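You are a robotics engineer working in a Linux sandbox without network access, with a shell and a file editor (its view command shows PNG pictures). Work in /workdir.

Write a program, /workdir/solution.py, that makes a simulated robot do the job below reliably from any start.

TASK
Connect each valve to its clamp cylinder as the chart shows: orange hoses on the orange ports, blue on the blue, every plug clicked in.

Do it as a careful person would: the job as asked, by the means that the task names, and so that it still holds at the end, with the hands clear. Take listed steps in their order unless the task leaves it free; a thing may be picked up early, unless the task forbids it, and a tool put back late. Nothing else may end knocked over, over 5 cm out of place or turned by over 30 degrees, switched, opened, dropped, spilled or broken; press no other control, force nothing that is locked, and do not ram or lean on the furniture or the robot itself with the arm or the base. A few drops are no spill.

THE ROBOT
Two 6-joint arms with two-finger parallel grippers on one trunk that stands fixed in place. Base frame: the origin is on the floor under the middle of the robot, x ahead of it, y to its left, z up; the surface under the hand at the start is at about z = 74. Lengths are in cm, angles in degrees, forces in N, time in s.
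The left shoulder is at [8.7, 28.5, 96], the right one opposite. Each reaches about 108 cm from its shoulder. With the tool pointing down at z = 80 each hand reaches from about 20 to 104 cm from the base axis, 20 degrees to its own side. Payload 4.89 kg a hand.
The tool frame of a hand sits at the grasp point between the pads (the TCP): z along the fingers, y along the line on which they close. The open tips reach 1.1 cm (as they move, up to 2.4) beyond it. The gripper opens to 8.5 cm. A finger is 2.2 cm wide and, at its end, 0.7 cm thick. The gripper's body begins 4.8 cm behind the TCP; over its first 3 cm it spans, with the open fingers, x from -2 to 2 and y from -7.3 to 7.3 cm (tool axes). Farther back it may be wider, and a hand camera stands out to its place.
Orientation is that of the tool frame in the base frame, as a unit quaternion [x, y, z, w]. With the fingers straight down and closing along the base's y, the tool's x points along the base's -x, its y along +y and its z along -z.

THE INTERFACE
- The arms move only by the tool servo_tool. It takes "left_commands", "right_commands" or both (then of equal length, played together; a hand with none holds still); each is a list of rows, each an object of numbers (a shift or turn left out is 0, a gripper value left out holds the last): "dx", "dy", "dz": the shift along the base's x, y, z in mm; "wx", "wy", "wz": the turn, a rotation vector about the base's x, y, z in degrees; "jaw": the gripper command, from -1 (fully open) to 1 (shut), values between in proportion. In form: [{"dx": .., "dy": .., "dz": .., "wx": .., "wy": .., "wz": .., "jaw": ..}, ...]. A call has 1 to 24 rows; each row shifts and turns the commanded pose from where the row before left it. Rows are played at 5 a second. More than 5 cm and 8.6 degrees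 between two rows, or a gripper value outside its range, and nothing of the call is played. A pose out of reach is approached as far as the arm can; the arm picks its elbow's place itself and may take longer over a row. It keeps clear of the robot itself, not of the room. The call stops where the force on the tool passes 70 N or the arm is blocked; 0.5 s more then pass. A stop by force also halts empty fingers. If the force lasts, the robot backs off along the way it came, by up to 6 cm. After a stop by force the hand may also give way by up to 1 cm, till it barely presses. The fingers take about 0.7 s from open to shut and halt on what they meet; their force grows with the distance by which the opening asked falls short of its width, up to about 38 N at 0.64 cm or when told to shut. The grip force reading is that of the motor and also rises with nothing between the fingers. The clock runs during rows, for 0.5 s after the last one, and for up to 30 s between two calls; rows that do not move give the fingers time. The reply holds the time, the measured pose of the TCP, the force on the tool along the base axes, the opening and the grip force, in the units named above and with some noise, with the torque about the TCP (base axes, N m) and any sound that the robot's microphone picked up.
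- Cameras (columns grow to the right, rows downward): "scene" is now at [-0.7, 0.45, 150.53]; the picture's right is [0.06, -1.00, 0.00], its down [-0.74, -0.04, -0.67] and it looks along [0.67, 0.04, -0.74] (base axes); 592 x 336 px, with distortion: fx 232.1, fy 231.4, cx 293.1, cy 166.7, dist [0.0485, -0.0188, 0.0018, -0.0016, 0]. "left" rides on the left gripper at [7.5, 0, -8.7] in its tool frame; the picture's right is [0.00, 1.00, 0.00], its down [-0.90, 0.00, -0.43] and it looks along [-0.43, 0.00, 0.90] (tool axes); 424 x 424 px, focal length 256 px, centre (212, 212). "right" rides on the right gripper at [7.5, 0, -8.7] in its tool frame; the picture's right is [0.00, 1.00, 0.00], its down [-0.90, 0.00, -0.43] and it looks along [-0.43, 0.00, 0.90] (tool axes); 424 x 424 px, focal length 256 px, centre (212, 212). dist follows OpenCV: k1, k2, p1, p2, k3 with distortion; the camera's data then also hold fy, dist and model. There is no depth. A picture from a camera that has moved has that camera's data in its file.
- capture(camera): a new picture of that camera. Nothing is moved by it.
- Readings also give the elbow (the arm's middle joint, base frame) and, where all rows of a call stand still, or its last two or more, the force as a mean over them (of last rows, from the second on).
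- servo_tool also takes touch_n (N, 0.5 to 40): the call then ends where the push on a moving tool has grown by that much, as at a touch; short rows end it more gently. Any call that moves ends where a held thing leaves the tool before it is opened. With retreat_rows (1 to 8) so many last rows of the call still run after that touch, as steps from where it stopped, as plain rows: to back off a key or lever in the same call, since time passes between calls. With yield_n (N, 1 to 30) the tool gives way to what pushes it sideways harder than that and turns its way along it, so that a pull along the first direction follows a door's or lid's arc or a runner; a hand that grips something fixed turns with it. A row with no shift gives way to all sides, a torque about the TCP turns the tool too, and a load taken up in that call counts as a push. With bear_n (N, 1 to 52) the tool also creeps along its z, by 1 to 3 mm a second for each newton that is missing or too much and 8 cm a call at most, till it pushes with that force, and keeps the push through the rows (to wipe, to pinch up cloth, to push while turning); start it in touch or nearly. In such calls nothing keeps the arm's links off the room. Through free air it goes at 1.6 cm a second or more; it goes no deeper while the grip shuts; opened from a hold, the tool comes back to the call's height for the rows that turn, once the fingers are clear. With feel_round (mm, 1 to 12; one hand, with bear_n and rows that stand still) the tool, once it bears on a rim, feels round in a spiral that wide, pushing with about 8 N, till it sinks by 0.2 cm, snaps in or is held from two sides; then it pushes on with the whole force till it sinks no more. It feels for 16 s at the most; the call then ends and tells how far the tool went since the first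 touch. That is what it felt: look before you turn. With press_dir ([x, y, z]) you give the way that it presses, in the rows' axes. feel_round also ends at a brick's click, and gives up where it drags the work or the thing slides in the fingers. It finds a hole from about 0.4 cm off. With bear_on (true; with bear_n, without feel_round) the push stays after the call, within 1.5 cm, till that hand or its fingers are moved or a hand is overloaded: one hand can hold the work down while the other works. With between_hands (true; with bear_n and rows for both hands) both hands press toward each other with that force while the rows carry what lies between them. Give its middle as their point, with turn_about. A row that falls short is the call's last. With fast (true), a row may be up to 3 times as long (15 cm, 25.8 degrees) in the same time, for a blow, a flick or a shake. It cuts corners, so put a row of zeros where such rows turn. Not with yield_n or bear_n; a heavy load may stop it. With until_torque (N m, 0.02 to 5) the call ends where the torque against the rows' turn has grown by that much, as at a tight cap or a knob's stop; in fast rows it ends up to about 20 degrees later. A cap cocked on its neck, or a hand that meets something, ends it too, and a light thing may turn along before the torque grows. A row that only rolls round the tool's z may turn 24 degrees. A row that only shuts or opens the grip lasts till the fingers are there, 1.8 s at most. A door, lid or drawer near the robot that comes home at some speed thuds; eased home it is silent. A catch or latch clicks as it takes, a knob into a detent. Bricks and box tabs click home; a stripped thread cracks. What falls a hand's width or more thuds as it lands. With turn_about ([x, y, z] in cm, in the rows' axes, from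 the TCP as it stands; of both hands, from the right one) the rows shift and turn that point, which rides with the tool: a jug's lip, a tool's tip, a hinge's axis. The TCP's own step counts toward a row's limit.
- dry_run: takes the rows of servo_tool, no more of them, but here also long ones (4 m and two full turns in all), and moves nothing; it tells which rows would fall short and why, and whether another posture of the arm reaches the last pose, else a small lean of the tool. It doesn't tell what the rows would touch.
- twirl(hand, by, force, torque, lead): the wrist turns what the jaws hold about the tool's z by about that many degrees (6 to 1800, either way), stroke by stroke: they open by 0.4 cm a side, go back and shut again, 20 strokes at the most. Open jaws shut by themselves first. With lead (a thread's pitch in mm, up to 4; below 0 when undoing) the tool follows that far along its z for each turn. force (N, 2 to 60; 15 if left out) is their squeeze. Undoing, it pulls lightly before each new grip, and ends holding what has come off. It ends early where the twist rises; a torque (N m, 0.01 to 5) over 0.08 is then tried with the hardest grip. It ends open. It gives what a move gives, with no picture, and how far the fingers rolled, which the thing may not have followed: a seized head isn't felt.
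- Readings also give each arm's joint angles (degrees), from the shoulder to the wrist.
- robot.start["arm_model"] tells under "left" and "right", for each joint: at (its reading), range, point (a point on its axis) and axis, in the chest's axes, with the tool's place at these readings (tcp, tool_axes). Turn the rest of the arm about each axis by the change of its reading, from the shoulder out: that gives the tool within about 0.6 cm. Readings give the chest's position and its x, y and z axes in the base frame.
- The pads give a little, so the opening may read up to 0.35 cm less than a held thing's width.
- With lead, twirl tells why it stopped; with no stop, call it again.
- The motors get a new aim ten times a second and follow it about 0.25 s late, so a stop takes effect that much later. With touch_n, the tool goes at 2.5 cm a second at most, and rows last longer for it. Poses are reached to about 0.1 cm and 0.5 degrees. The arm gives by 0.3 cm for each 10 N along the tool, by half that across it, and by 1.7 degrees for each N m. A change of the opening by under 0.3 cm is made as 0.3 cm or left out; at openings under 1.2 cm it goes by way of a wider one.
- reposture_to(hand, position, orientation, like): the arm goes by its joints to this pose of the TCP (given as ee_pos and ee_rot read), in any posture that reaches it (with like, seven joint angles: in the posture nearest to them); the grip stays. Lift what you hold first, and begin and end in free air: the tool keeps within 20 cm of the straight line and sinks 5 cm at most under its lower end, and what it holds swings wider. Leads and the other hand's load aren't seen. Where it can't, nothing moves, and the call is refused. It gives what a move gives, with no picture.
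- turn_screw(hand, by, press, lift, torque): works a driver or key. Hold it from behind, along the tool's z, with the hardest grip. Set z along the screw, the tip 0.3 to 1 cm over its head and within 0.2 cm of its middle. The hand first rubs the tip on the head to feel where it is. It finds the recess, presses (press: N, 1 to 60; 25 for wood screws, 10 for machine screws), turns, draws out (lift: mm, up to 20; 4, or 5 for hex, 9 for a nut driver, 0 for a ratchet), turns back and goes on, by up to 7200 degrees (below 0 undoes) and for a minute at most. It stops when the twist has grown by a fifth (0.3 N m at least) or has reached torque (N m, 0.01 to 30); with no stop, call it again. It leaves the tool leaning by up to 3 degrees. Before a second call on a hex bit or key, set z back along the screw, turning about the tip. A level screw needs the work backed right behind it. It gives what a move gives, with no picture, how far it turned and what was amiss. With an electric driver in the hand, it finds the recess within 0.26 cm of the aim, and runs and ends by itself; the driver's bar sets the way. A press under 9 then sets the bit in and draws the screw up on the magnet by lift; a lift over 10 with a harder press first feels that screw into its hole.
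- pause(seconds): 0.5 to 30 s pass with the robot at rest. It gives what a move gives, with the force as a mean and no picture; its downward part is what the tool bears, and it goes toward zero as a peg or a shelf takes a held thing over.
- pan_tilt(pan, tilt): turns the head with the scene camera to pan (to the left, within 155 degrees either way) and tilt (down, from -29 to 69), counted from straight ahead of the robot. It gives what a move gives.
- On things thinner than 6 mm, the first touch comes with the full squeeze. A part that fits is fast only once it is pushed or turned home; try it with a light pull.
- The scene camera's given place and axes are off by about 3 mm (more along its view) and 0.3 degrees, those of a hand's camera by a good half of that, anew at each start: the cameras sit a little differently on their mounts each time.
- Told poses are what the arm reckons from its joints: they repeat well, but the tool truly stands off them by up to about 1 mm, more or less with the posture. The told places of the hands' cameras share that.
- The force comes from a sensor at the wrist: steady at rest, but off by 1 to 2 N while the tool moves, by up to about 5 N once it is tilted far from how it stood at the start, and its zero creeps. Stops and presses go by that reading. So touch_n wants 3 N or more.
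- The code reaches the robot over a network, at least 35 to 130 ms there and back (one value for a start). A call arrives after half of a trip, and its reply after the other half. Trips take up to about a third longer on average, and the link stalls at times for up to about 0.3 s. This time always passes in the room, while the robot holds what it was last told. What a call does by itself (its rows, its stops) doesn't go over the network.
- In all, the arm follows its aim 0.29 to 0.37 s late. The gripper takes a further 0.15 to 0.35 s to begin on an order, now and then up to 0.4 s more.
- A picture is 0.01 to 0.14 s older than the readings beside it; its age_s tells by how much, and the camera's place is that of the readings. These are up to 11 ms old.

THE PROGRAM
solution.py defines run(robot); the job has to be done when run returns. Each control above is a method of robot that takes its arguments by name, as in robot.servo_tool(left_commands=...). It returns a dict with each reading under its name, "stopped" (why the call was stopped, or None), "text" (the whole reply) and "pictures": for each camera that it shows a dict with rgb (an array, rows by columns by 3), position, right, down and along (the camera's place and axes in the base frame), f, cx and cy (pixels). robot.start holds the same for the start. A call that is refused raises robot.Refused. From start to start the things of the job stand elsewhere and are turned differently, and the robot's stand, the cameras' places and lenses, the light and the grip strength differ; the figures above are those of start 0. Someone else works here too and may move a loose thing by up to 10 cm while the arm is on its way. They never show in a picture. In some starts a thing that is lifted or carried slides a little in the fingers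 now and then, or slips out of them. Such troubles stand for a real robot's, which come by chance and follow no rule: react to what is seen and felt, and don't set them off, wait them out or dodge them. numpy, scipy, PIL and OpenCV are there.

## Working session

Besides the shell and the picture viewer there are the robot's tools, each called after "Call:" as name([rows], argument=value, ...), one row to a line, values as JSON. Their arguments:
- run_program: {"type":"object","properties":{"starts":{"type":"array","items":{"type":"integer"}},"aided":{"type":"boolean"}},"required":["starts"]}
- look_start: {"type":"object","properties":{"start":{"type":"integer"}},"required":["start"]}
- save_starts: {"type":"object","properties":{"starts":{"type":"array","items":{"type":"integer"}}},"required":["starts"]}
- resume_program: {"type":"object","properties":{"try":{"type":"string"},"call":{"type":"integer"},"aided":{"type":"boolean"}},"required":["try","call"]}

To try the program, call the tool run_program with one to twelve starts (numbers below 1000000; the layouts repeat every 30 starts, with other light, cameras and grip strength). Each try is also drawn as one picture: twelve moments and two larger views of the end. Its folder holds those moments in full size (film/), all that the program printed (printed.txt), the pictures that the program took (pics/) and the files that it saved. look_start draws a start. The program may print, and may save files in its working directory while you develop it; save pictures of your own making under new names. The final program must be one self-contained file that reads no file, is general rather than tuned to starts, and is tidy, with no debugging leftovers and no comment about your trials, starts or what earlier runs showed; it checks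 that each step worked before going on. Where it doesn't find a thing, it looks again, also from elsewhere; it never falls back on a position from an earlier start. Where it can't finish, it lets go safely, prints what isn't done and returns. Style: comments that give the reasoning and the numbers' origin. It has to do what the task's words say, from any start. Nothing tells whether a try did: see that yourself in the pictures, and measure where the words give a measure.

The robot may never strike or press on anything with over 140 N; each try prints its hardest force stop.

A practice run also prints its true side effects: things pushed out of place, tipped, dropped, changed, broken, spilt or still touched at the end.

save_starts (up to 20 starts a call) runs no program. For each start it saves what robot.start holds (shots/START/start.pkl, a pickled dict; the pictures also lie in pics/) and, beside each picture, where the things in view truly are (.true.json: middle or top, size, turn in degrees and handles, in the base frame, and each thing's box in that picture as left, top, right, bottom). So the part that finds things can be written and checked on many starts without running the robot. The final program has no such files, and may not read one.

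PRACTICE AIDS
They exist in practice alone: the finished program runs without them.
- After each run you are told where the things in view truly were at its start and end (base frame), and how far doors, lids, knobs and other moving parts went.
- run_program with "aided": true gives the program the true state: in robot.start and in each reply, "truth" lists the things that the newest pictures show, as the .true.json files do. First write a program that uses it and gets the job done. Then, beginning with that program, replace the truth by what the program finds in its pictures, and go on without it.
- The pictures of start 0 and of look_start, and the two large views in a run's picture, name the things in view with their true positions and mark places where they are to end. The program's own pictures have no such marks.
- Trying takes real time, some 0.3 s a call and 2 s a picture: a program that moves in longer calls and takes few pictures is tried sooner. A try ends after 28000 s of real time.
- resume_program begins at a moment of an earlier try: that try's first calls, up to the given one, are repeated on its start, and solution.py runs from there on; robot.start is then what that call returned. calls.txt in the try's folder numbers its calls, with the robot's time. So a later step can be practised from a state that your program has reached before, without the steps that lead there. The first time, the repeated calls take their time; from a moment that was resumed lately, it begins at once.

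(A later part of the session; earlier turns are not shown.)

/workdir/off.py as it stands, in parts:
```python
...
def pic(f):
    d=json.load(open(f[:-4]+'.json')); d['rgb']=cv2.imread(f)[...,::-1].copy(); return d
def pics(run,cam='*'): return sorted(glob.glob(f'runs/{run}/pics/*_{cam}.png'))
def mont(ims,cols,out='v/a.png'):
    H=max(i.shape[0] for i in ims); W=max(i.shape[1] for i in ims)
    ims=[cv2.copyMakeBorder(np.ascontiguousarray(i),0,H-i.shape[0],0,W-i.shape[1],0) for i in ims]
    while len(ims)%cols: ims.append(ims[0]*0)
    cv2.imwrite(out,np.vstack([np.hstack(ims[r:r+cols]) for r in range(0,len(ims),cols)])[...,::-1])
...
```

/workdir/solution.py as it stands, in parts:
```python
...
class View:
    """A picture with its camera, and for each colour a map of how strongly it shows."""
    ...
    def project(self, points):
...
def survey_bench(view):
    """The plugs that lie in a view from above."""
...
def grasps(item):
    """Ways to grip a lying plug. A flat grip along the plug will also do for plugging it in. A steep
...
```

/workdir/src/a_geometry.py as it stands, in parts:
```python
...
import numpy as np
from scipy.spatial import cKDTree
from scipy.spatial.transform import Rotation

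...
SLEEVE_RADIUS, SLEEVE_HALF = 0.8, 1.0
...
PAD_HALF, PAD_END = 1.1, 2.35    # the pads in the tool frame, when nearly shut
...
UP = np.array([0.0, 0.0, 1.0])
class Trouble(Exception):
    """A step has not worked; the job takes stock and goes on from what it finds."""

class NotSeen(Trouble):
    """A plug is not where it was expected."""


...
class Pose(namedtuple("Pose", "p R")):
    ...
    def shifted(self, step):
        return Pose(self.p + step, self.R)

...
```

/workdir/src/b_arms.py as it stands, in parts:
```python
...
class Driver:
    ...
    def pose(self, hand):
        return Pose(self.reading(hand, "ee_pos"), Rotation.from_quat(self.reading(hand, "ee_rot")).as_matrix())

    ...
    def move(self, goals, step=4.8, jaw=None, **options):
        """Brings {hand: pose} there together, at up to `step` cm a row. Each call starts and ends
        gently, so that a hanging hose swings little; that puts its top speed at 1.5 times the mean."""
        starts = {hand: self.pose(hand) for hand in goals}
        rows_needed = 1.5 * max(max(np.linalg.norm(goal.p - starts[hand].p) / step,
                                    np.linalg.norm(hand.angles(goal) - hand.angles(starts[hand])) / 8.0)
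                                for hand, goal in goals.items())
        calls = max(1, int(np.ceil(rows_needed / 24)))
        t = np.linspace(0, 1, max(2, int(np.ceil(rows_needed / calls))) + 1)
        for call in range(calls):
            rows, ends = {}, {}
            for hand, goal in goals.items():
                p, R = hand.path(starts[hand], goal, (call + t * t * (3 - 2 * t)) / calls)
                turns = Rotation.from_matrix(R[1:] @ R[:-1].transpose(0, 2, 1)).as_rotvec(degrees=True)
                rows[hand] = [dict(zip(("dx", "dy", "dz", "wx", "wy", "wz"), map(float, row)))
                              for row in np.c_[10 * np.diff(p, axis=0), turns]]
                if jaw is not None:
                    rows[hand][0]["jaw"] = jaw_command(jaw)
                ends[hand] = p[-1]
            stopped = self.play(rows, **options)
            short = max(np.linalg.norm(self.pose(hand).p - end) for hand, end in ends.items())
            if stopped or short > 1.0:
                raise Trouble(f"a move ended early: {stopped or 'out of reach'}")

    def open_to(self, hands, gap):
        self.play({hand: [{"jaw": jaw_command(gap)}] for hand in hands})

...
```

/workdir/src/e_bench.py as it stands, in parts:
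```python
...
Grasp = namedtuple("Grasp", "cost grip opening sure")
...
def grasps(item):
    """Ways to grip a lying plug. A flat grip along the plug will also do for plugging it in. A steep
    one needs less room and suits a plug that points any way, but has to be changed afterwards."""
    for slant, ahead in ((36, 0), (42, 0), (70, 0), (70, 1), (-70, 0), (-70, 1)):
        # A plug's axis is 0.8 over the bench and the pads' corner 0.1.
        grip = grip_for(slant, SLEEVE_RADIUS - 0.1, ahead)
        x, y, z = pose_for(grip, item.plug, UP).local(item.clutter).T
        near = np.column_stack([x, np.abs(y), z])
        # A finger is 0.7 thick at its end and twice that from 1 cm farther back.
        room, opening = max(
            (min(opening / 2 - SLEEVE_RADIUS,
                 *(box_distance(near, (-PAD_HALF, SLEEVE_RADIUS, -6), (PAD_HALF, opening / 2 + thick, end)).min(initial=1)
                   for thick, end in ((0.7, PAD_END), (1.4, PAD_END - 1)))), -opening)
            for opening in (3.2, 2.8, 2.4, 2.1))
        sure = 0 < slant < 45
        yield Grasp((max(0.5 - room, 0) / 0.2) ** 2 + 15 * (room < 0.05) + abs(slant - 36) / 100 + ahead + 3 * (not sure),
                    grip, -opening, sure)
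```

```bash
cd /workdir && cat src/g_job.py
```

```text
# ---------------------------------------------------------------- the job
CARRY = TABLE + 18               # a plug's tip at this height lets the other hang clear of the rig
CROSSING = ARCH_TOP + 2          # and at this height it passes over the hoses that are on
FRONT = -33                      # along the rig's x: room for both hands between the robot and the rig

# Where to try for a port's hole: (toward the gripper, across). The hole takes a tip from 0.2 cm off.
# The pads fix a plug across their plane but not within it, so the search runs mostly that way.
PROBES = ((0, 0), (-0.25, 0), (0.25, 0), (-0.5, 0), (0.5, 0), (-0.1, 0.25), (-0.1, -0.25))

# A way to hand the free plug over: the holder's lean, the free plug's bearing from the held one,
# the taker's lean, and a cost for the twist that this will leave in the hose.
Layout = namedtuple("Layout", "holder_lean bearing taker_lean cost")


def hanging(held, bearing):
    """Where the free plug comes to rest when the held one points down. The hose keeps the plane
    of its bend, and the plug's weight draws it down to 7.5 aside and 9.2 lower, leaning by 9 degrees."""
    return Plug(held.centre + 7.5 * toward(bearing) - 9.2 * UP, unit(-UP - 0.16 * toward(bearing)))


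def lean_of(pose):
    return azimuth_of(-pose.R[:, 2])


class Job(Driver):
    def __init__(self, robot):
        super().__init__(robot)
        self.room = None
        self.order = None
        self.done = frozenset()      # the hoses that are on
        self.colour = None           # of the hose in hand
        self.hose = self.ends = None         # where that is to go
        self.misses = 0              # hand-overs of it that have failed
        self.tried = Counter()       # grasps and ways onto the ports; each try makes the next less likely

    def holders(self):
        return [hand for hand in self.hands if hand.grip is not None]

    # ------------------------------------------------------------ places for the hands
    def over(self, hand, x, y, height):
        """The hand with its camera looking straight down on that place of the rig's frame."""
        return camera_pose(self.room.at(x, y, TABLE + height), -90 * hand.side, -CAMERA_TILT)

    def home(self, hand):
        """Where a hand waits: over the hoses of its own side, all of them in its view."""
        return self.over(hand, -17, 41 * hand.side, 39)

    def go_home(self, hands):
        low = {hand: self.pose(hand).at_height(ARCH_TOP) for hand in hands if self.pose(hand).p[2] < ARCH_TOP - 3}
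        if low:
            self.move(low)
        self.move({hand: self.home(hand) for hand in hands}, jaw=OPEN)

    def let_go(self, hands, gap):
        """Opens the fingers and draws back along them, through the space that the gripper has
        taken up, till it is clear of the hoses on the rig."""
        for hand in hands:
            hand.grip = None
        self.open_to(hands, gap)
        self.move({hand: self.pose(hand).backed(4) for hand in hands}, step=1.5)
        goals = {}
        for hand in hands:
            for distance in range(4, 30, 2):
                goals[hand] = self.pose(hand).backed(distance)
                if self.room.clear_of_arches(goals[hand]):
                    break
        self.move(goals, step=3.0)

    # ------------------------------------------------------------ rig and chart
    def find_rig(self):
        rig = spot_rig(View(self.robot.start["pictures"]["scene"]))
        for pan, tilt in ((0, 45), (20, 50), (-20, 50), (0, 60)):
            if rig is None:
                self.move({hand: camera_pose((55, 55 * hand.side, 115), -90 * hand.side, -CAMERA_TILT)
                           for hand in self.hands})
                self.note(self.robot.pan_tilt(pan=pan, tilt=tilt))
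                rig = spot_rig(self.picture("scene"))
        if rig is None:
            raise Trouble("the rig was not found")
        self.room = Room(rig)
        self.go_home(self.hands)
        found = [self.measure_rig(hand) for hand in (self.right, self.left)]
        self.room = Room(rig_pose(*np.mean([rig.p for rig in found], 0),
                                  np.mean([azimuth_of(rig.R[:, 0]) for rig in found])))

    def measure_rig(self, hand):
        """The rig's pose as a hand's camera sees it, and that camera's true place. An error along
        its view shows, from straight above, as one of the ports' height."""
        for x, y, height in ((-12, 7, 31), (-16, 12, 34), (-8, 12, 28)):
            self.move({hand: self.over(hand, x, y * hand.side, height)})
            view = self.picture(hand.name)
            skew = finger_skew(view)
            view.position -= skew * view.axes[0]
            rough = spot_rig(view)
            if rough is not None:
                rig, seen = fit_rig(view, rough, 0.5, 1.0, (5, 3, 2))
                if np.sum(seen > 0.6) >= 8:
                    hand.lens_shift = np.array([-skew, 0, rig.p[2] - TABLE - PORT_HEIGHT])
                    if hand is self.right:
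                        self.go_home([hand])
                    return rig.at_height(TABLE + PORT_HEIGHT)
        raise Trouble("the rig's ports could not be made out")

    def find_links(self):
        for spot in ((-20, 0, 24), (-26, 7, 26), (-26, -7, 26), (-16, 0, 22)):
            # The camera looks level, so that the chart lies in the half of the picture that has no fingers.
            self.move({self.left: camera_pose(self.room.rig.place(spot), self.room.yaw + 180, 62)})
            chart = read_chart(self.look(self.left), self.room.rig)
            if chart is not None:
                links, middle = chart
                print("The chart shows", ", ".join(f"V{v + 1} to C{c + 1}" for v, c in enumerate(links)))
                self.room.chart = (middle - CHART_HALF, middle + CHART_HALF)
                self.order = Order(self.room, self.hands, links)
                return self.go_home([self.left])
        raise Trouble("the chart could not be read")

    # ------------------------------------------------------------ taking a plug
    def take(self, hand, guess, within, aim, side, way_in, opening):
        """Measures a plug and grips it as near as can be to `aim`, with the gripper toward `side`.
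        The hand comes in along `way_in` (tool frame)."""
        def ready(plug):
            pose = pose_for(aim, plug, side)
            return Pose(pose.place(way_in), pose.R)

        # Two pictures, without a turn between them, give its distance and its lean. The first is
        # taken from aside, and from so far back that the fingers hide nothing.
        front, other = ready(guess), self.other(hand)
        away = np.sign(dot(front.R[:, 1], front.p - self.pose(other).p))
        asides = [Pose(front.place((-3, step * away, -7)), front.R) for step in (7, -7, 5, -5, 3, 0)]
        self.move({hand: next((pose for pose in asides if self.room.can_go({hand: [pose], other: [self.pose(other)]})),
                              asides[-1])}, jaw=opening)
        views = [self.look(hand)]
        plug = plug_near(views[0], self.colour, guess, within)
        if plug is None:
            raise NotSeen("the plug is not where it should be")
        self.move({hand: ready(plug)})
        views.append(self.look(hand))
        plug = plug_near(views[1], self.colour, plug, 2.0)
        plug = plug and fit_plug(views, self.colour, plug, 0.7, 15, (8, 4, 2, 2))
        if plug is None:
            raise Trouble("the plug could not be measured")
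        pose = pose_for(aim, plug, side)
        # The pads' lowest corner keeps 0.1 over the bench, whose height is known better than the plug's.
        corners = pose.place([(x * PAD_HALF, y * opening / 2, PAD_END) for x, y in product((1, -1), repeat=2)])
        pose = pose.shifted(max(0, TABLE + 0.1 - corners[:, 2].min()) * UP)
        self.move({hand: Pose(pose.place(0.6 * np.array(way_in)), pose.R)})
        self.move({hand: pose}, step=0.6, touch_n=10)
        grip = plug.seen_from(self.pose(hand))
        self.open_to([hand], 0)
        if not self.holds(hand):
            raise Trouble("the fingers shut on no plug")
        # The pads bring the plug into their middle plane and leave it as it was within that plane.
        hand.grip = Plug(grip.centre * (1, 0, 1), unit(grip.axis * (1, 0, 1)))
        self.check_grip(hand, self.look(hand))

    def check_grip(self, hand, view):
        return None

    # ------------------------------------------------------------ from the bench
    def destinations(self):
        return [(cost + 5 * self.tried[ends[self.left].port], hose, ends)
                for cost, hose, ends in self.order.choices(self.done) if cost < np.inf]

    def front(self, hand, grip, z=CARRY):
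        """Off the rig's near corner, from where a held plug is brought to the hand-over."""
        return upright(grip, self.room.at(FRONT, 26 * hand.side, z), 90 * hand.side)

    def ways_out(self, hand, grasp, plug):
        """Routes that lift a lying plug, turn it tip down well away from the rig, and bring it to the front."""
        x, y, _ = self.room.rig.local(plug.tip)
        pose = pose_for(grasp.grip, plug, UP)
        flank = self.room.at(np.clip(x, -20, -12), hand.side * max(hand.side * y, 32), CARRY)
        # A steep grip may have to turn the plug right round, so it first lifts the whole hose.
        lifted = pose.shifted(10 * UP - 3 * plug.axis if grasp.sure else 22 * UP)
        return [[lifted, upright(grasp.grip, flank, lean), self.front(hand, grasp.grip)] for lean in (180, 90 * hand.side)]

    def choose(self, loose):
        """The plug to start the next hose with, the hand to take it, the grasp, and the way out; or None."""
        later = {}
        for cost, hose, ends in self.destinations():
            for hand, side in product(self.hands, (1, -1)):
                twist = min(layout.cost for layout in self.layouts(hand, 90 * side, ends))
                later[hose % 2, hand, side] = min(later.get((hose % 2, hand, side), np.inf), cost + twist)
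        options = []
        for item in loose:
            # A hose that lies across another is best taken first, and one under another last.
            lie = -item.crosses if item.whole else 1 + 4 * item.crosses
            for (style, grasp), hand in product(enumerate(grasps(item)), self.hands):
                if (item.colour, hand, item.side) in later:
                    key = (*np.round(item.plug.centre[:2] / 2), style)
                    options.append((later[item.colour, hand, item.side] + lie + grasp.cost + 8 * self.tried[key],
                                    key, item, hand, grasp))
        for _, key, item, hand, grasp in sorted(options, key=lambda option: option[0]):
            pose, other = pose_for(grasp.grip, item.plug, UP), self.other(hand)
            for way_out in self.ways_out(hand, grasp, item.plug):
                route = [self.home(hand), pose.shifted(4 * UP).backed(7), pose] + way_out
                if self.room.can_go({hand: route, other: [self.home(other)]}):
                    self.tried[key] += 1
                    return item, hand, grasp, way_out
        return None

    def search(self):
        """Chooses from what the waiting hands see; if that is nothing, from what they see elsewhere."""
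        choice = self.choose([item for hand in self.hands for item in survey_bench(self.look(hand))])
        for (x, y), hand in product(((-38, 18), (0, 41), (-36, 45), (-17, 56), (-17, 30)), self.hands):
            pose = self.over(hand, x, y * hand.side, 39)
            if choice is None and self.room.can_go({hand: [self.home(hand), pose]}):
                self.move({hand: pose})
                choice = self.choose(survey_bench(self.look(hand)))
                self.go_home([hand])
        if choice is None:
            raise Trouble("no loose hose is in reach")
        return choice

    def pick(self):
        item, hand, grasp, way_out = self.search()
        self.colour, self.misses = item.colour, 0
        self.take(hand, item.plug, 2.0, grasp.grip, UP, 4 * UP @ pose_for(grasp.grip, item.plug, UP).R, grasp.opening)
        hand.turn, hand.sure = 90 * item.side, grasp.sure
        for pose in way_out:
            self.move({hand: pose})

    def set_down(self, hand):
        """Lays the hose on the bench at the hand's side, drawn out so that it lies open."""
        for x, y, slope in product((-28, -20, -36), (26, 32), (0, 1)):
            plug = Plug(self.room.at(x, y * hand.side, TABLE + 1.8), toward(90 * hand.side * (2 * slope - 1)))
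            pose = pose_for(hand.grip, plug, UP)
            route = [self.front(hand, hand.grip, CARRY + 4), pose.shifted(24 * UP - 14 * plug.axis), pose]
            if self.room.can_go({hand: route}):
                for pose in route:
                    self.move({hand: pose}, step=3.0)
                break
        self.let_go([hand], 4.0)
        self.go_home([hand])

    # ------------------------------------------------------------ from hand to hand
    def layouts(self, holder, turn, ends):
        last_bearing = azimuth_of(PORTS[ends[self.left].port] - PORTS[ends[self.right].port])
        last_bearing = 90 + wrap(last_bearing - 90)
        for across, taker_turn in product((180, 135, 90, 45, 0), (0, 90, -90, 45, -45)):
            # `across` leads from the right hand's plug to the left hand's.
            bearing = across if holder is self.right else across + 180
            leans = {holder: (bearing + turn) % 360, self.other(holder): (bearing + taker_turn) % 360}
            if 180 <= leans[self.right] <= 315 and 45 <= leans[self.left] <= 180:
                twist = sum(ends[hand].lean - leans[hand] for hand in self.hands) - 2 * (last_bearing - across)
                awkward = sum((wrap(leans[hand] - 112 * hand.side) / 90) ** 2 for hand in self.hands)
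                yield Layout(leans[holder], bearing, leans[self.other(holder)], (twist / 150) ** 2 + awkward)

    def spread(self, poses, grips, z):
        """The plugs of those poses upright at height z, drawn 15 cm apart so that the hands can turn."""
        left, right = (grips[hand].carried_by(poses[hand]).tip * (1, 1, 0) for hand in self.hands)
        return {hand: upright(grips[hand], (left + right) / 2 + 7.5 * hand.side * unit(left - right) + z * UP,
                              lean_of(poses[hand])) for hand in self.hands}

    def over_ports(self, ends, grips, z):
        """Poses that hold both plugs' tips at height z over their ports."""
        return {hand: upright(grips[hand], self.room.at(*PORTS[end.port][:2], z), self.room.yaw + end.lean)
                for hand, end in ends.items()}

    def plan_hand_over(self, holder):
        """Settles where the hose is to go. Gives a layout, the moves that lead to it, and the free plug's place."""
        taker = self.other(holder)
        now = {hand: self.pose(hand) for hand in self.hands}
        grips, fresh = {hand: hand.grip for hand in self.hands}, dict.fromkeys(self.hands, HANGING_GRIP)
        options = [(cost + layout.cost, hose, ends, layout) for cost, hose, ends in self.destinations()
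                   if hose % 2 == self.colour for layout in self.layouts(holder, holder.turn, ends)]
        for _, hose, ends, layout in sorted(options, key=lambda option: option[0]):
            for z, x, y in product((CARRY, CARRY + 5), (FRONT, FRONT + 4, FRONT - 4), (0, 6, -6)):
                tip = self.room.at(x, y, z) - 4 * toward(layout.bearing)
                free, side = hanging(standing(tip), layout.bearing), toward(layout.taker_lean)
                held, taking = upright(holder.grip, tip, layout.holder_lean), pose_for(HANGING_GRIP, free, side)
                if taker.grip is None:
                    moves, leaving = [{holder: held, taker: now[taker]}], now[taker]
                else:
                    there = {holder: held, taker: pose_for(taker.grip, free, side)}
                    moves, leaving = [self.spread(there, grips, CROSSING), there], there[taker].backed(8)
                taken = {holder: upright(HANGING_GRIP, tip, layout.holder_lean), taker: taking}
                onward = [taken, self.spread(taken, fresh, CROSSING), self.over_ports(ends, fresh, CROSSING)]
                if (self.room.can_go({holder: [held], taker: [leaving, taking.backed(12), taking]})
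                        and all(self.room.can_go({hand: [poses[hand] for poses in route] for hand in self.hands})
                                for route in ([now] + moves, onward))):
                    self.hose, self.ends = hose, ends
                    return layout, moves, free
        raise Trouble("there is no room to hand the hose over")

    def hand_over(self, holder):
        """The other hand takes the plug that hangs free. If it holds that plug badly, it first lets go of it."""
        taker = self.other(holder)
        self.misses += 1
        layout, moves, free = self.plan_hand_over(holder)
        for goals in moves:
            self.move(goals)
        if taker.grip is not None:
            self.let_go([taker], 4.0)
        try:
            self.take(taker, free, 6.0, HANGING_GRIP, toward(layout.taker_lean), (0, 0, -5), 4.0)
        except NotSeen:
            holder.turn += 180       # the hose may bend the other way
            raise
        taker.turn, taker.sure = layout.taker_lean - layout.bearing - 180, True
        self.misses = 0

    # ------------------------------------------------------------ onto the ports
    def heard(self, *words):
        found = [sound for sound in self.sounds if any(word in sound for word in words)]
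        self.sounds = [sound for sound in self.sounds if sound not in found]
        return bool(found)

    def ease_off(self, hand):
        """Takes back the 0.33 mm for each newton by which a pressing arm has given."""
        self.play({hand: [{"dz": 0.33 * float(self.reading(hand, "wrist_force")[2])}]})

    def push_home(self, hand):
        """Pushes till the plug clicks, which takes about 22 N. One that jams, as it may if it stands
        a little askew, is rocked about its tip by 3 degrees each way while the push is kept up."""
        if not self.play({hand: [{"dz": -1.5}] * 24}, touch_n=30):
            self.ease_off(hand)
        if self.heard("snap", "click"):
            return True
        rows = [{axis: turn} for axis in ("wx", "wy") for turn in (1.5, 1.5, -1.5, -1.5, -1.5, -1.5, 1.5, 1.5)]
        if not self.play({hand: rows}, bear_n=30, press_dir=[0, 0, -1], turn_about=(self.pose(hand).R @ hand.grip.tip).tolist()):
            self.ease_off(hand)
        return self.heard("snap", "click")

    def find_port(self, hand, index):
        """The port as this hand's camera sees it from close by. The same camera has measured the
        plug, so that its errors, and the arm's, fall out."""
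        view = self.look(hand)
        self.check_grip(hand, view)
        rig, seen = fit_rig(view, self.room.rig, 0.2, 0.05, (5, 3, 2))
        return (rig if seen[index] > 0.3 else self.room.rig).place(PORTS[index])

    def plug_in(self, hand, end, port):
        lean = self.room.yaw + end.lean
        self.heard("snap", "click")
        for along, across in PROBES:
            # The hose's pull sets a held tip about 0.1 toward the gripper.
            aim = port + (along - 0.1) * toward(lean) + across * toward(lean + 90)
            self.move({hand: upright(hand.grip, aim + 0.5 * UP, lean)}, step=1.0)
            self.play({hand: [{"dz": -2.0}] * 12}, touch_n=8)
            # A tip stops level with the port's top on the rim, and 0.5 to 0.7 lower at the seal.
            if port[2] - self.held(hand).tip[2] > 0.28 and self.push_home(hand):
                return self.room.seated.add(end.port)
            self.move({hand: self.pose(hand).shifted((port[2] + 0.6 - self.held(hand).tip[2]) * UP)}, step=0.5)
        hand.sure = False
        raise Trouble("the plug did not click in")

    def connect(self):
        grips = {hand: hand.grip for hand in self.hands}
        self.tried[self.ends[self.left].port] += 1
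        self.move(self.spread({hand: self.pose(hand) for hand in self.hands}, grips, CROSSING))
        self.move(self.over_ports(self.ends, grips, CROSSING))
        self.move(self.over_ports(self.ends, grips, TABLE + PORT_HEIGHT + 2.5), step=2.5)
        ports = {hand: self.find_port(hand, end.port) for hand, end in self.ends.items()}
        # The shallower grip is the likelier to need changing, which is easier while no plug is in.
        for hand in sorted(self.hands, key=lambda hand: hand.grip.centre[0]):
            self.plug_in(hand, self.ends[hand], ports[hand])
        self.done |= {self.hose}
        self.let_go(self.hands, 2.7)
        self.go_home(self.hands)

    # ------------------------------------------------------------ after a trouble
    def recover(self):
        """Brings the hands to where a next step can begin: empty ones home, the others clear of the rig."""
        for hand in self.holders():
            if self.ends and self.hose not in self.done and self.ends[hand].port in self.room.seated:
                self.move({hand: self.pose(hand).shifted(4 * UP)}, step=0.5)
                self.room.seated.discard(self.ends[hand].port)
                self.heard("pop")
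        empty = [hand for hand in self.hands
                 if hand.grip is None and np.linalg.norm(self.pose(hand).p - self.home(hand).p) > 2]
        if empty:
            self.let_go(empty, 3.5)
            self.go_home(empty)
        holders = self.holders()
        if len(holders) == 2:
            if not all(self.room.clear_of_arches(self.pose(hand), 8) for hand in holders):
                self.move({hand: self.pose(hand).shifted((CROSSING - self.held(hand).tip[2]) * UP) for hand in holders}, step=2.5)
                if all(hand.sure for hand in holders):
                    self.left.sure = False
        elif holders and not self.room.clear_of_arches(self.pose(holders[0]), 8):
            # The free plug hangs 9 cm lower and has to clear the arches too.
            hand = holders[0]
            self.move({hand: self.pose(hand).shifted((CROSSING + 9 - self.held(hand).tip[2]) * UP)}, step=2.0)
            self.move({hand: self.front(hand, hand.grip, CROSSING + 9)})

    def step(self):
        holders = self.holders()
        unsure = [hand for hand in holders if not hand.sure]
        if not holders:
            self.pick()
        elif len(holders) == 1 and self.misses >= 4:
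            self.set_down(holders[0])
        elif len(holders) == 1:
            self.hand_over(holders[0])
        elif unsure:
            self.hand_over(self.other(unsure[0]))
        else:
            self.connect()

    def work(self):
        troubles, orderly = 0, True
        while len(self.done) < 8 or not orderly:
            count = len(self.done)
            try:
                if orderly:
                    self.step()
                else:
                    self.recover()
                orderly = True
            except Trouble as trouble:
                print(f"Trouble: {trouble}")
                troubles, orderly = troubles + 1, False
            troubles *= len(self.done) == count
            if troubles > 6:
                return


def run(robot):
    job = Job(robot)
    job.find_rig()
    job.find_links()
    job.work()
```

```bash
cd /workdir && cat src/y_debug.py build.sh lg off.py t8.py; ls runs
```

```text
# ======== debugging layer
import json as _json, traceback as _tb, time as _time
np.set_printoptions(precision=2, suppress=True, linewidth=200)
_LOG = []
_J = [None]
_TRUTH = [None]
def _log(*a):
    j = _J[0]
    _LOG.append("%6.1f " % (j.now.get("time_s", 0) if j else 0) + " ".join(map(str, a)))
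    open("log.txt", "a").write(_LOG[-1] + "\n")
def _fmt(x):
    if isinstance(x, Hand): return x.name
    if isinstance(x, View): return "view"
    if isinstance(x, dict): return "{" + ",".join(_fmt(k) + ":" + _fmt(v) for k, v in x.items()) + "}"
    if isinstance(x, Loose): return "Loose(%s,%d,side%d,w%d,x%d)" % (_fmt(x.plug), x.colour, x.side, x.whole, x.crosses)
    if isinstance(x, Grasp): return "Grasp(%.1f,slant%d,%s,%.1f)" % (x.cost, round(np.degrees(np.arcsin(x.grip.axis[0]))), x.grip.centre, x.opening)
    if isinstance(x, list) and x and isinstance(x[0], (Pose, dict)): return "[%d]" % len(x)
    if isinstance(x, Pose): return "P" + str(x.p)
    if isinstance(x, Plug): return "Plug%s%s" % (x.centre, x.axis)
    if isinstance(x, (tuple, list)): return "(" + ",".join(map(_fmt, x)) + ")"
    if isinstance(x, (float, np.floating)): return "%.2f" % x
    return str(x)
def _trace(name, args=True, res=False):
    if not hasattr(Job, name): return
    f = getattr(Job, name)
    def g(self, *a, **k):
        _J[0] = self
        _log(name, _fmt(a) if args else "")
        try:
            r = f(self, *a, **k)
        except Trouble as e:
            if not getattr(e, "_told", 0): _log("  TROUBLE in", name, ":", e); e._told = 1
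            raise
        if res: _log("  ->", _fmt(r))
        return r
    setattr(Job, name, g)
for _n in ("pick", "hand_over", "connect", "let_go", "recover", "set_down", "take"): _trace(_n, False)
_pi0 = Job.plug_in
def _pi(self, hand, end, port):
    _log("plug_in", hand.name, _fmt(end), "port off", self.room.rig.local(port) - PORTS[end.port])
    _pi0(self, hand, end, port)
    F = np.array([toward(end.lean), toward(end.lean + 90), UP]).T
    _log("  SEAT", hand.name, "slant%d" % round(np.degrees(np.arcsin(hand.grip.axis[0]))), (self.held(hand).tip - port) @ F)
Job.plug_in = _pi
_trace("plug_in", False)
for _n in ("choose", "plan_hand_over"): _trace(_n, False, True)
_pic0 = Driver.picture
def _pic(self, camera):
    r = self.robot.capture(camera=camera)
    _TRUTH[0] = r.get("truth")
    return View(r["pictures"][camera])
Driver.picture = _pic
def _true_err(self, hand):
    if not _TRUTH[0] or hand.grip is None: return ""
    h = self.held(hand); c = h.centre + 0.7 * h.axis
    ps = [np.array(t["centre"]) for t in (_TRUTH[0]["things"] if isinstance(_TRUTH[0], dict) else _TRUTH[0]) if "plug" in t["name"]]
    if not ps: return ""
    p = min(ps, key=lambda p: np.linalg.norm(p - c))
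    F = frame(h.axis, self.pose(hand).R[:, 0])
    return "true(out,y,along)=%s" % ((p - c) @ F)
_cg0 = Job.check_grip
def _cg(self, hand, view):
    r = _cg0(self, hand, view)
    h = self.held(hand); F = frame(h.axis, self.pose(hand).R[:, 0])
    _log("  grip", hand.name, _fmt(hand.grip), "gap %.2f" % self.reading(hand, "finger_gap"),
         "seen", r if not isinstance(r, Plug) else "%s %s" % ((r.centre - h.centre) @ F, np.degrees(r.axis @ F)[:2]), _true_err(self, hand))
    return r
Job.check_grip = _cg
_play0 = Driver.play
def _play(self, rows, **o):
    r = _play0(self, rows, **o)
    if r or o or self.now.get("heard"):
        for h in rows:
            _log("   play", h.name, o if len(str(o)) < 70 else list(o), "|", r and r.replace(": the force on the tool changed by as much as was asked; the commanded pose now lies on the row's line, as far along as the tool got", " touch"), "|", self.now.get("heard") or "", "F", self.reading(h, "wrist_force"),
                 "tip %s" % self.room.rig.local(self.held(h).tip) if h.grip is not None else "tcp %s" % self.pose(h).p)
    return r
Driver.play = _play
_run0 = run
def run(robot):
    try:
        _run0(robot)
    except Exception as e:
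        _log(_tb.format_exc()); print("EXC", repr(e))
        for c in ("scene", "left", "right"): robot.capture(camera=c)
    print("done", len(_J[0].done), "sounds", _J[0].sounds)
#!/bin/sh
cd /workdir; cat src/[a-h]_*.py $1 > solution.py
#!/bin/sh
cut -c1-${2:-200} /workdir/runs/$1/log.txt
import json,glob,cv2,numpy as np,importlib,sys,os,re
np.set_printoptions(precision=2,suppress=True,linewidth=170)
def pic(f):
    d=json.load(open(f[:-4]+'.json')); d['rgb']=cv2.imread(f)[...,::-1].copy(); return d
def pics(run,cam='*'): return sorted(glob.glob(f'runs/{run}/pics/*_{cam}.png'))
def mont(ims,cols,out='v/a.png'):
    H=max(i.shape[0] for i in ims); W=max(i.shape[1] for i in ims)
    ims=[cv2.copyMakeBorder(np.ascontiguousarray(i),0,H-i.shape[0],0,W-i.shape[1],0) for i in ims]
    while len(ims)%cols: ims.append(ims[0]*0)
    cv2.imwrite(out,np.vstack([np.hstack(ims[r:r+cols]) for r in range(0,len(ims),cols)])[...,::-1])
S=[29,7,16,12,27,9,8,6,3,15,25,10]
RIG=np.round(np.load('rigs.npy')[:,:2]/5)*5
def overlay(so,v,c,q,half=60,k=4):
    m=v.project(q.centre).round().astype(int); im=cv2.getRectSubPix(v.rgb.astype(np.uint8),(2*half+1,2*half+1),(float(m[0]),float(m[1]))); im=cv2.resize(im,None,fx=k,fy=k,interpolation=cv2.INTER_CUBIC)
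    for p in list(v.project(so.sleeve_outline(q,c,v)[1]))+[v.project(q.tip)]:
        cv2.circle(im,tuple(((p-m+half+.5)*k-.5).round().astype(int).tolist()),1,(0,255,0),-1)
    return im
from off import *
import pickle,time
from solution import *
import solution
solution._log=lambda *a:None
class Fake:
    def __init__(s,k): s.start=pickle.load(open(f'shots/{k}/start.pkl','rb'))
for s in S:
    j=Job(Fake(s)); j.room=Room(rig_pose(*RIG[s],79,0)); loose=[]
    links,m=read_chart(View(pic(pics(f'013_start{s}','left')[2])),j.room.rig); j.room.chart=(m-21,m+21); j.order=Order(j.room,j.hands,links)
    for h in j.hands:
        loose+=survey_bench(View(pic(pics(f'013_start{s}',h.name)[1])))
    print(s,RIG[s],round(j.order.to_come[frozenset()],1))
    out=[];t=time.time(); j.room.seated=set(range(16))
    for l in loose:
        try:
            for h in j.hands: h.grip=None
            item,h,g,w=j.choose([l]); o=h.name[0]+str(int(round(np.degrees(np.arcsin(g.grip.axis[0])))))+'(%.0f)'%g.cost
            h.grip=g.grip; h.turn=90*item.side; j.colour=item.colour; P={h:w[-1],j.other(h):j.home(j.other(h))}; j.pose=lambda hh:P[hh]
            L,mv,free=j.plan_hand_over(h); o+='%d/%d/%d'%L[:3]
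            if not g.sure:
                t2=j.other(h); t2.grip=HANGING_GRIP; t2.turn=L.taker_lean-L.bearing-180; P=dict(mv[-1]); P[t2]=pose_for(t2.grip,free,toward(L.taker_lean))
                L,mv,free=j.plan_hand_over(t2); o+='>%d/%d/%d'%L[:3]
        except Trouble as e: o+='X'+str(e)[:5]
        except TypeError: o='None'
        out.append(o)
    print('   ',*out,round(time.time()-t,1))
003_start0
004_start0
005_start0
006_start0
007_start0
008_start0
009_start0
010_start0
011_start0
012_start1
012_start2
012_start3
012_start4
013_start10
013_start12
013_start15
013_start16
013_start25
013_start27
013_start29
013_start3
013_start6
013_start7
013_start8
013_start9
014_start0
014_start12
014_start7
015_start0
015_start7
016_start0
016_start12
016_start3
016_start7
016_start9
017_start0
017_start12
017_start7
017_start9
```

```bash
cd /workdir && ./build.sh && cat > t14.py <<'E'
from off import *
from solution import *
ims=[]
for s in S:
    for h in ('left','right'):
        v=View(pic(pics(f'013_start{s}',h)[1]))
        for l in survey_bench(v):
            g=list(grasps(l)); c=[x.cost for x in g]
            if min(c)>8:
                m=v.project(l.plug.centre); im=cv2.getRectSubPix(v.rgb.astype(np.uint8),(71,71),(float(m[0]),float(m[1]))); im=cv2.resize(im,None,fx=3,fy=3,interpolation=cv2.INTER_CUBIC)
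                cv2.putText(im,f'{s}{h[0]} {min(c):.0f}',(2,14),0,.5,(255,255,0),1); ims.append(im)
                print(s,h,l.plug.centre,np.round(c))
print(len(ims)); mont(ims,6)
E
python3 t14.py
```

```text
16 left [81.23 25.9  74.78] [21. 21. 25. 26. 25. 26.]
12 left [58.46 10.19 74.79] [21. 21. 25. 26. 25. 26.]
12 left [56.47 12.12 74.79] [21. 21. 25. 26. 25. 26.]
12 left [68.22 11.91 74.78] [21. 21. 25. 26. 25. 26.]
12 left [71.1  12.77 74.78] [21. 21. 24. 26. 25. 26.]
12 right [ 74.23 -34.66  74.78] [21. 21. 25. 26. 25. 26.]
12 right [ 76.72 -35.58  74.79] [21. 21. 25. 26. 25. 26.]
12 right [ 59.58 -37.38  74.79] [21. 21. 25. 26. 25. 26.]
12 right [ 57.28 -37.9   74.79] [21. 21. 25. 26. 25. 26.]
27 left [68.33 35.67 74.78] [21. 21. 25. 26. 25. 26.]
27 left [65.78 35.99 74.79] [21. 21. 25. 26. 25. 26.]
9 left [71.87 39.62 74.79] [21. 21. 25. 26. 25. 26.]
9 right [ 63.75 -16.62  74.79] [21. 21. 25. 26. 25. 26.]
9 right [ 65.85 -18.1   74.8 ] [21. 21. 25. 26. 25. 26.]
9 right [ 61.62 -14.26  74.78] [21. 21. 25. 26. 25. 26.]
8 right [ 73.83 -32.21  74.78] [21. 21. 24. 26. 25. 26.]
8 right [ 61.53 -33.52  74.78] [21. 21. 25. 26. 25. 26.]
6 left [54.32 22.9  74.78] [21. 21. 25. 26. 25. 26.]
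3 left [58.1  16.4  74.79] [21. 21. 25. 26. 25. 26.]
3 left [55.28 16.49 74.79] [21. 21. 25. 26. 25. 26.]
15 right [ 74.67 -32.39  74.79] [21. 21. 25. 26. 25. 26.]
10 left [57.02 22.67 74.79] [21. 21. 25. 26. 25. 26.]
10 left [60.02 23.1  74.79] [21. 21. 25.  8. 25.  9.]
23
```

View /workdir/v/a.png

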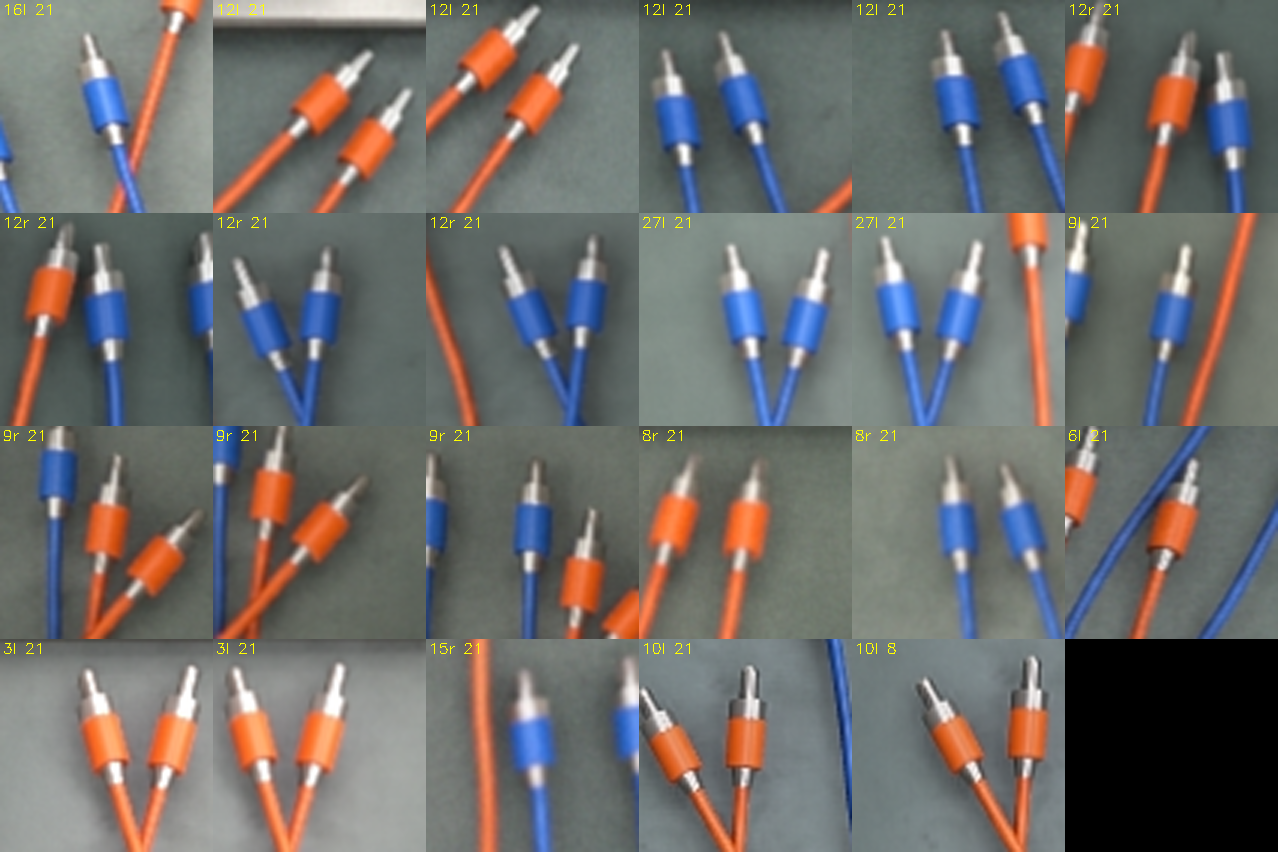

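```bash
cd /workdir && python3 - <<'E'
import re
p='src/e_bench.py'; s=open(p).read()
a=s.index("        near = np.column_stack([x, np.abs(y), z])"); b=s.index("                    grip, -opening, sure)\n")+len("                    grip, -opening, sure)\n")
s=s[:a]+'''        # The play on each side of a finger that comes down between the plug and the nearest thing.
        # A finger is 0.7 thick at its pad's end and twice that from 1 cm farther back.
        pad, back = ((np.abs(y[(np.abs(x) < PAD_HALF + 0.2) & (z < end + 0.2)]).min(initial=5) - SLEEVE_RADIUS - thick) / 2
                     for thick, end in ((0.7, PAD_END), (1.4, PAD_END - 1)))
        opening = 2 * (SLEEVE_RADIUS + np.clip(back, 0.25, 0.8))
        sure = 0 < slant < 45
        cramp = (max(0.45 - pad, 0) / 0.2) ** 2 + 2 * np.clip(1 - back / 0.3, 0, 1)
        yield Grasp(cramp + abs(slant - 36) / 100 + ahead + 3 * (not sure), grip, opening, sure)
'''+s[b:]
open(p,'w').write(s)
p='src/a_geometry.py'; s=open(p).read()
s=s.replace('''class NotSeen(Trouble):''','''class Blocked(Trouble):
    """A move has ended short of its goal."""


class NotSeen(Trouble):''').replace("from scipy.spatial import cKDTree\n","")
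open(p,'w').write(s)
p='src/b_arms.py'; s=open(p).read()
s=s.replace('raise Trouble(f"a move ended early','raise Blocked(f"a move ended early')
open(p,'w').write(s)
p='src/g_job.py'; s=open(p).read()
s=s.replace('''        self.move({hand: pose}, step=0.6, touch_n=10)
''','''        self.close_in(hand, pose, opening)
''').replace('''    def check_grip(self, hand, view):''','''    def close_in(self, hand, pose, opening):
        """The last stretch. A finger that lands on a neighbouring plug sweeps that aside and tries again."""
        for sweep in (5.0, 6.5):
            try:
                return self.move({hand: pose}, step=0.4, touch_n=5)
            except Blocked:
                self.move({hand: self.pose(hand).shifted(0.2 * UP)})
                self.open_to([hand], sweep)
                self.open_to([hand], opening)
        return self.move({hand: pose}, step=0.4, touch_n=10)

    def check_grip(self, hand, view):''')
open(p,'w').write(s)
E
grep -n cKDTree src/*; ./build.sh && sed -i 's/min(c)>8/min(c)>3.5/; s/np.round(c))/np.round(c),[round(x.opening,1) for x in g])/' t14.py && python3 t14.py; ./build.sh src/y_debug.py
```

```text
16 left [81.23 25.9  74.78] [12. 12. 14. 10. 15. 11.] [np.float64(2.1), np.float64(2.1), np.float64(2.1), np.float64(2.1), np.float64(2.1), np.float64(2.1)]
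12 left [58.46 10.19 74.79] [ 4.  4.  8.  9.  9. 10.] [np.float64(2.1), np.float64(2.1), np.float64(2.1), np.float64(2.1), np.float64(2.1), np.float64(2.1)]
12 left [56.47 12.12 74.79] [ 4.  4.  8. 10.  8. 10.] [np.float64(2.1), np.float64(2.1), np.float64(2.1), np.float64(2.1), np.float64(2.1), np.float64(2.1)]
12 right [ 74.23 -34.66  74.78] [ 8.  8. 14. 15. 15. 16.] [np.float64(2.1), np.float64(2.1), np.float64(2.1), np.float64(2.1), np.float64(2.1), np.float64(2.1)]
12 right [ 76.72 -35.58  74.79] [ 5.  4. 12. 17. 12. 18.] [np.float64(2.1), np.float64(2.1), np.float64(2.1), np.float64(2.1), np.float64(2.1), np.float64(2.1)]
12 right [ 59.58 -37.38  74.79] [12. 12. 15. 10. 16. 10.] [np.float64(2.1), np.float64(2.1), np.float64(2.1), np.float64(2.1), np.float64(2.1), np.float64(2.1)]
12 right [ 57.28 -37.9   74.79] [10. 10. 14. 11. 14. 11.] [np.float64(2.1), np.float64(2.1), np.float64(2.1), np.float64(2.1), np.float64(2.1), np.float64(2.1)]
27 left [68.33 35.67 74.78] [ 9.  9. 12.  8. 13.  9.] [np.float64(2.1), np.float64(2.1), np.float64(2.1), np.float64(2.1), np.float64(2.1), np.float64(2.1)]
27 left [65.78 35.99 74.79] [ 7.  7. 11.  9. 11. 10.] [np.float64(2.1), np.float64(2.1), np.float64(2.1), np.float64(2.1), np.float64(2.1), np.float64(2.1)]
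9 left [71.87 39.62 74.79] [ 6.  6.  9.  9. 10. 10.] [np.float64(2.1), np.float64(2.1), np.float64(2.1), np.float64(2.1), np.float64(2.1), np.float64(2.1)]
9 right [ 63.75 -16.62  74.79] [10. 10. 12. 10. 13. 11.] [np.float64(2.1), np.float64(2.1), np.float64(2.1), np.float64(2.1), np.float64(2.1), np.float64(2.1)]
9 right [ 65.85 -18.1   74.8 ] [ 9.  8. 11. 10. 12. 10.] [np.float64(2.1), np.float64(2.1), np.float64(2.1), np.float64(2.1), np.float64(2.1), np.float64(2.1)]
9 right [ 61.62 -14.26  74.78] [ 6.  7. 10. 10. 11. 10.] [np.float64(2.1), np.float64(2.1), np.float64(2.1), np.float64(2.1), np.float64(2.1), np.float64(2.1)]
8 right [ 61.53 -33.52  74.78] [ 4.  4.  9. 10. 10. 11.] [np.float64(2.1), np.float64(2.1), np.float64(2.1), np.float64(2.1), np.float64(2.1), np.float64(2.1)]
6 left [54.32 22.9  74.78] [ 9.  9. 13. 14. 13. 15.] [np.float64(2.1), np.float64(2.1), np.float64(2.1), np.float64(2.1), np.float64(2.1), np.float64(2.1)]
3 left [58.1  16.4  74.79] [ 6.  6.  9.  7. 10.  7.] [np.float64(2.1), np.float64(2.1), np.float64(2.1), np.float64(2.1), np.float64(2.1), np.float64(2.1)]
3 left [55.28 16.49 74.79] [ 5.  6.  9.  7. 10.  8.] [np.float64(2.1), np.float64(2.1), np.float64(2.1), np.float64(2.1), np.float64(2.1), np.float64(2.1)]
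15 right [ 74.67 -32.39  74.79] [ 6.  6.  9. 11. 10. 11.] [np.float64(2.1), np.float64(2.1), np.float64(2.1), np.float64(2.1), np.float64(2.1), np.float64(2.1)]
10 left [57.02 22.67 74.79] [4. 4. 7. 6. 8. 7.] [np.float64(2.1), np.float64(2.1), np.float64(2.1), np.float64(2.1), np.float64(2.1), np.float64(2.1)]
10 left [60.02 23.1  74.79] [4. 4. 7. 5. 8. 6.] [np.float64(2.1), np.float64(2.1), np.float64(2.1), np.float64(2.1), np.float64(2.1), np.float64(2.1)]
20
```

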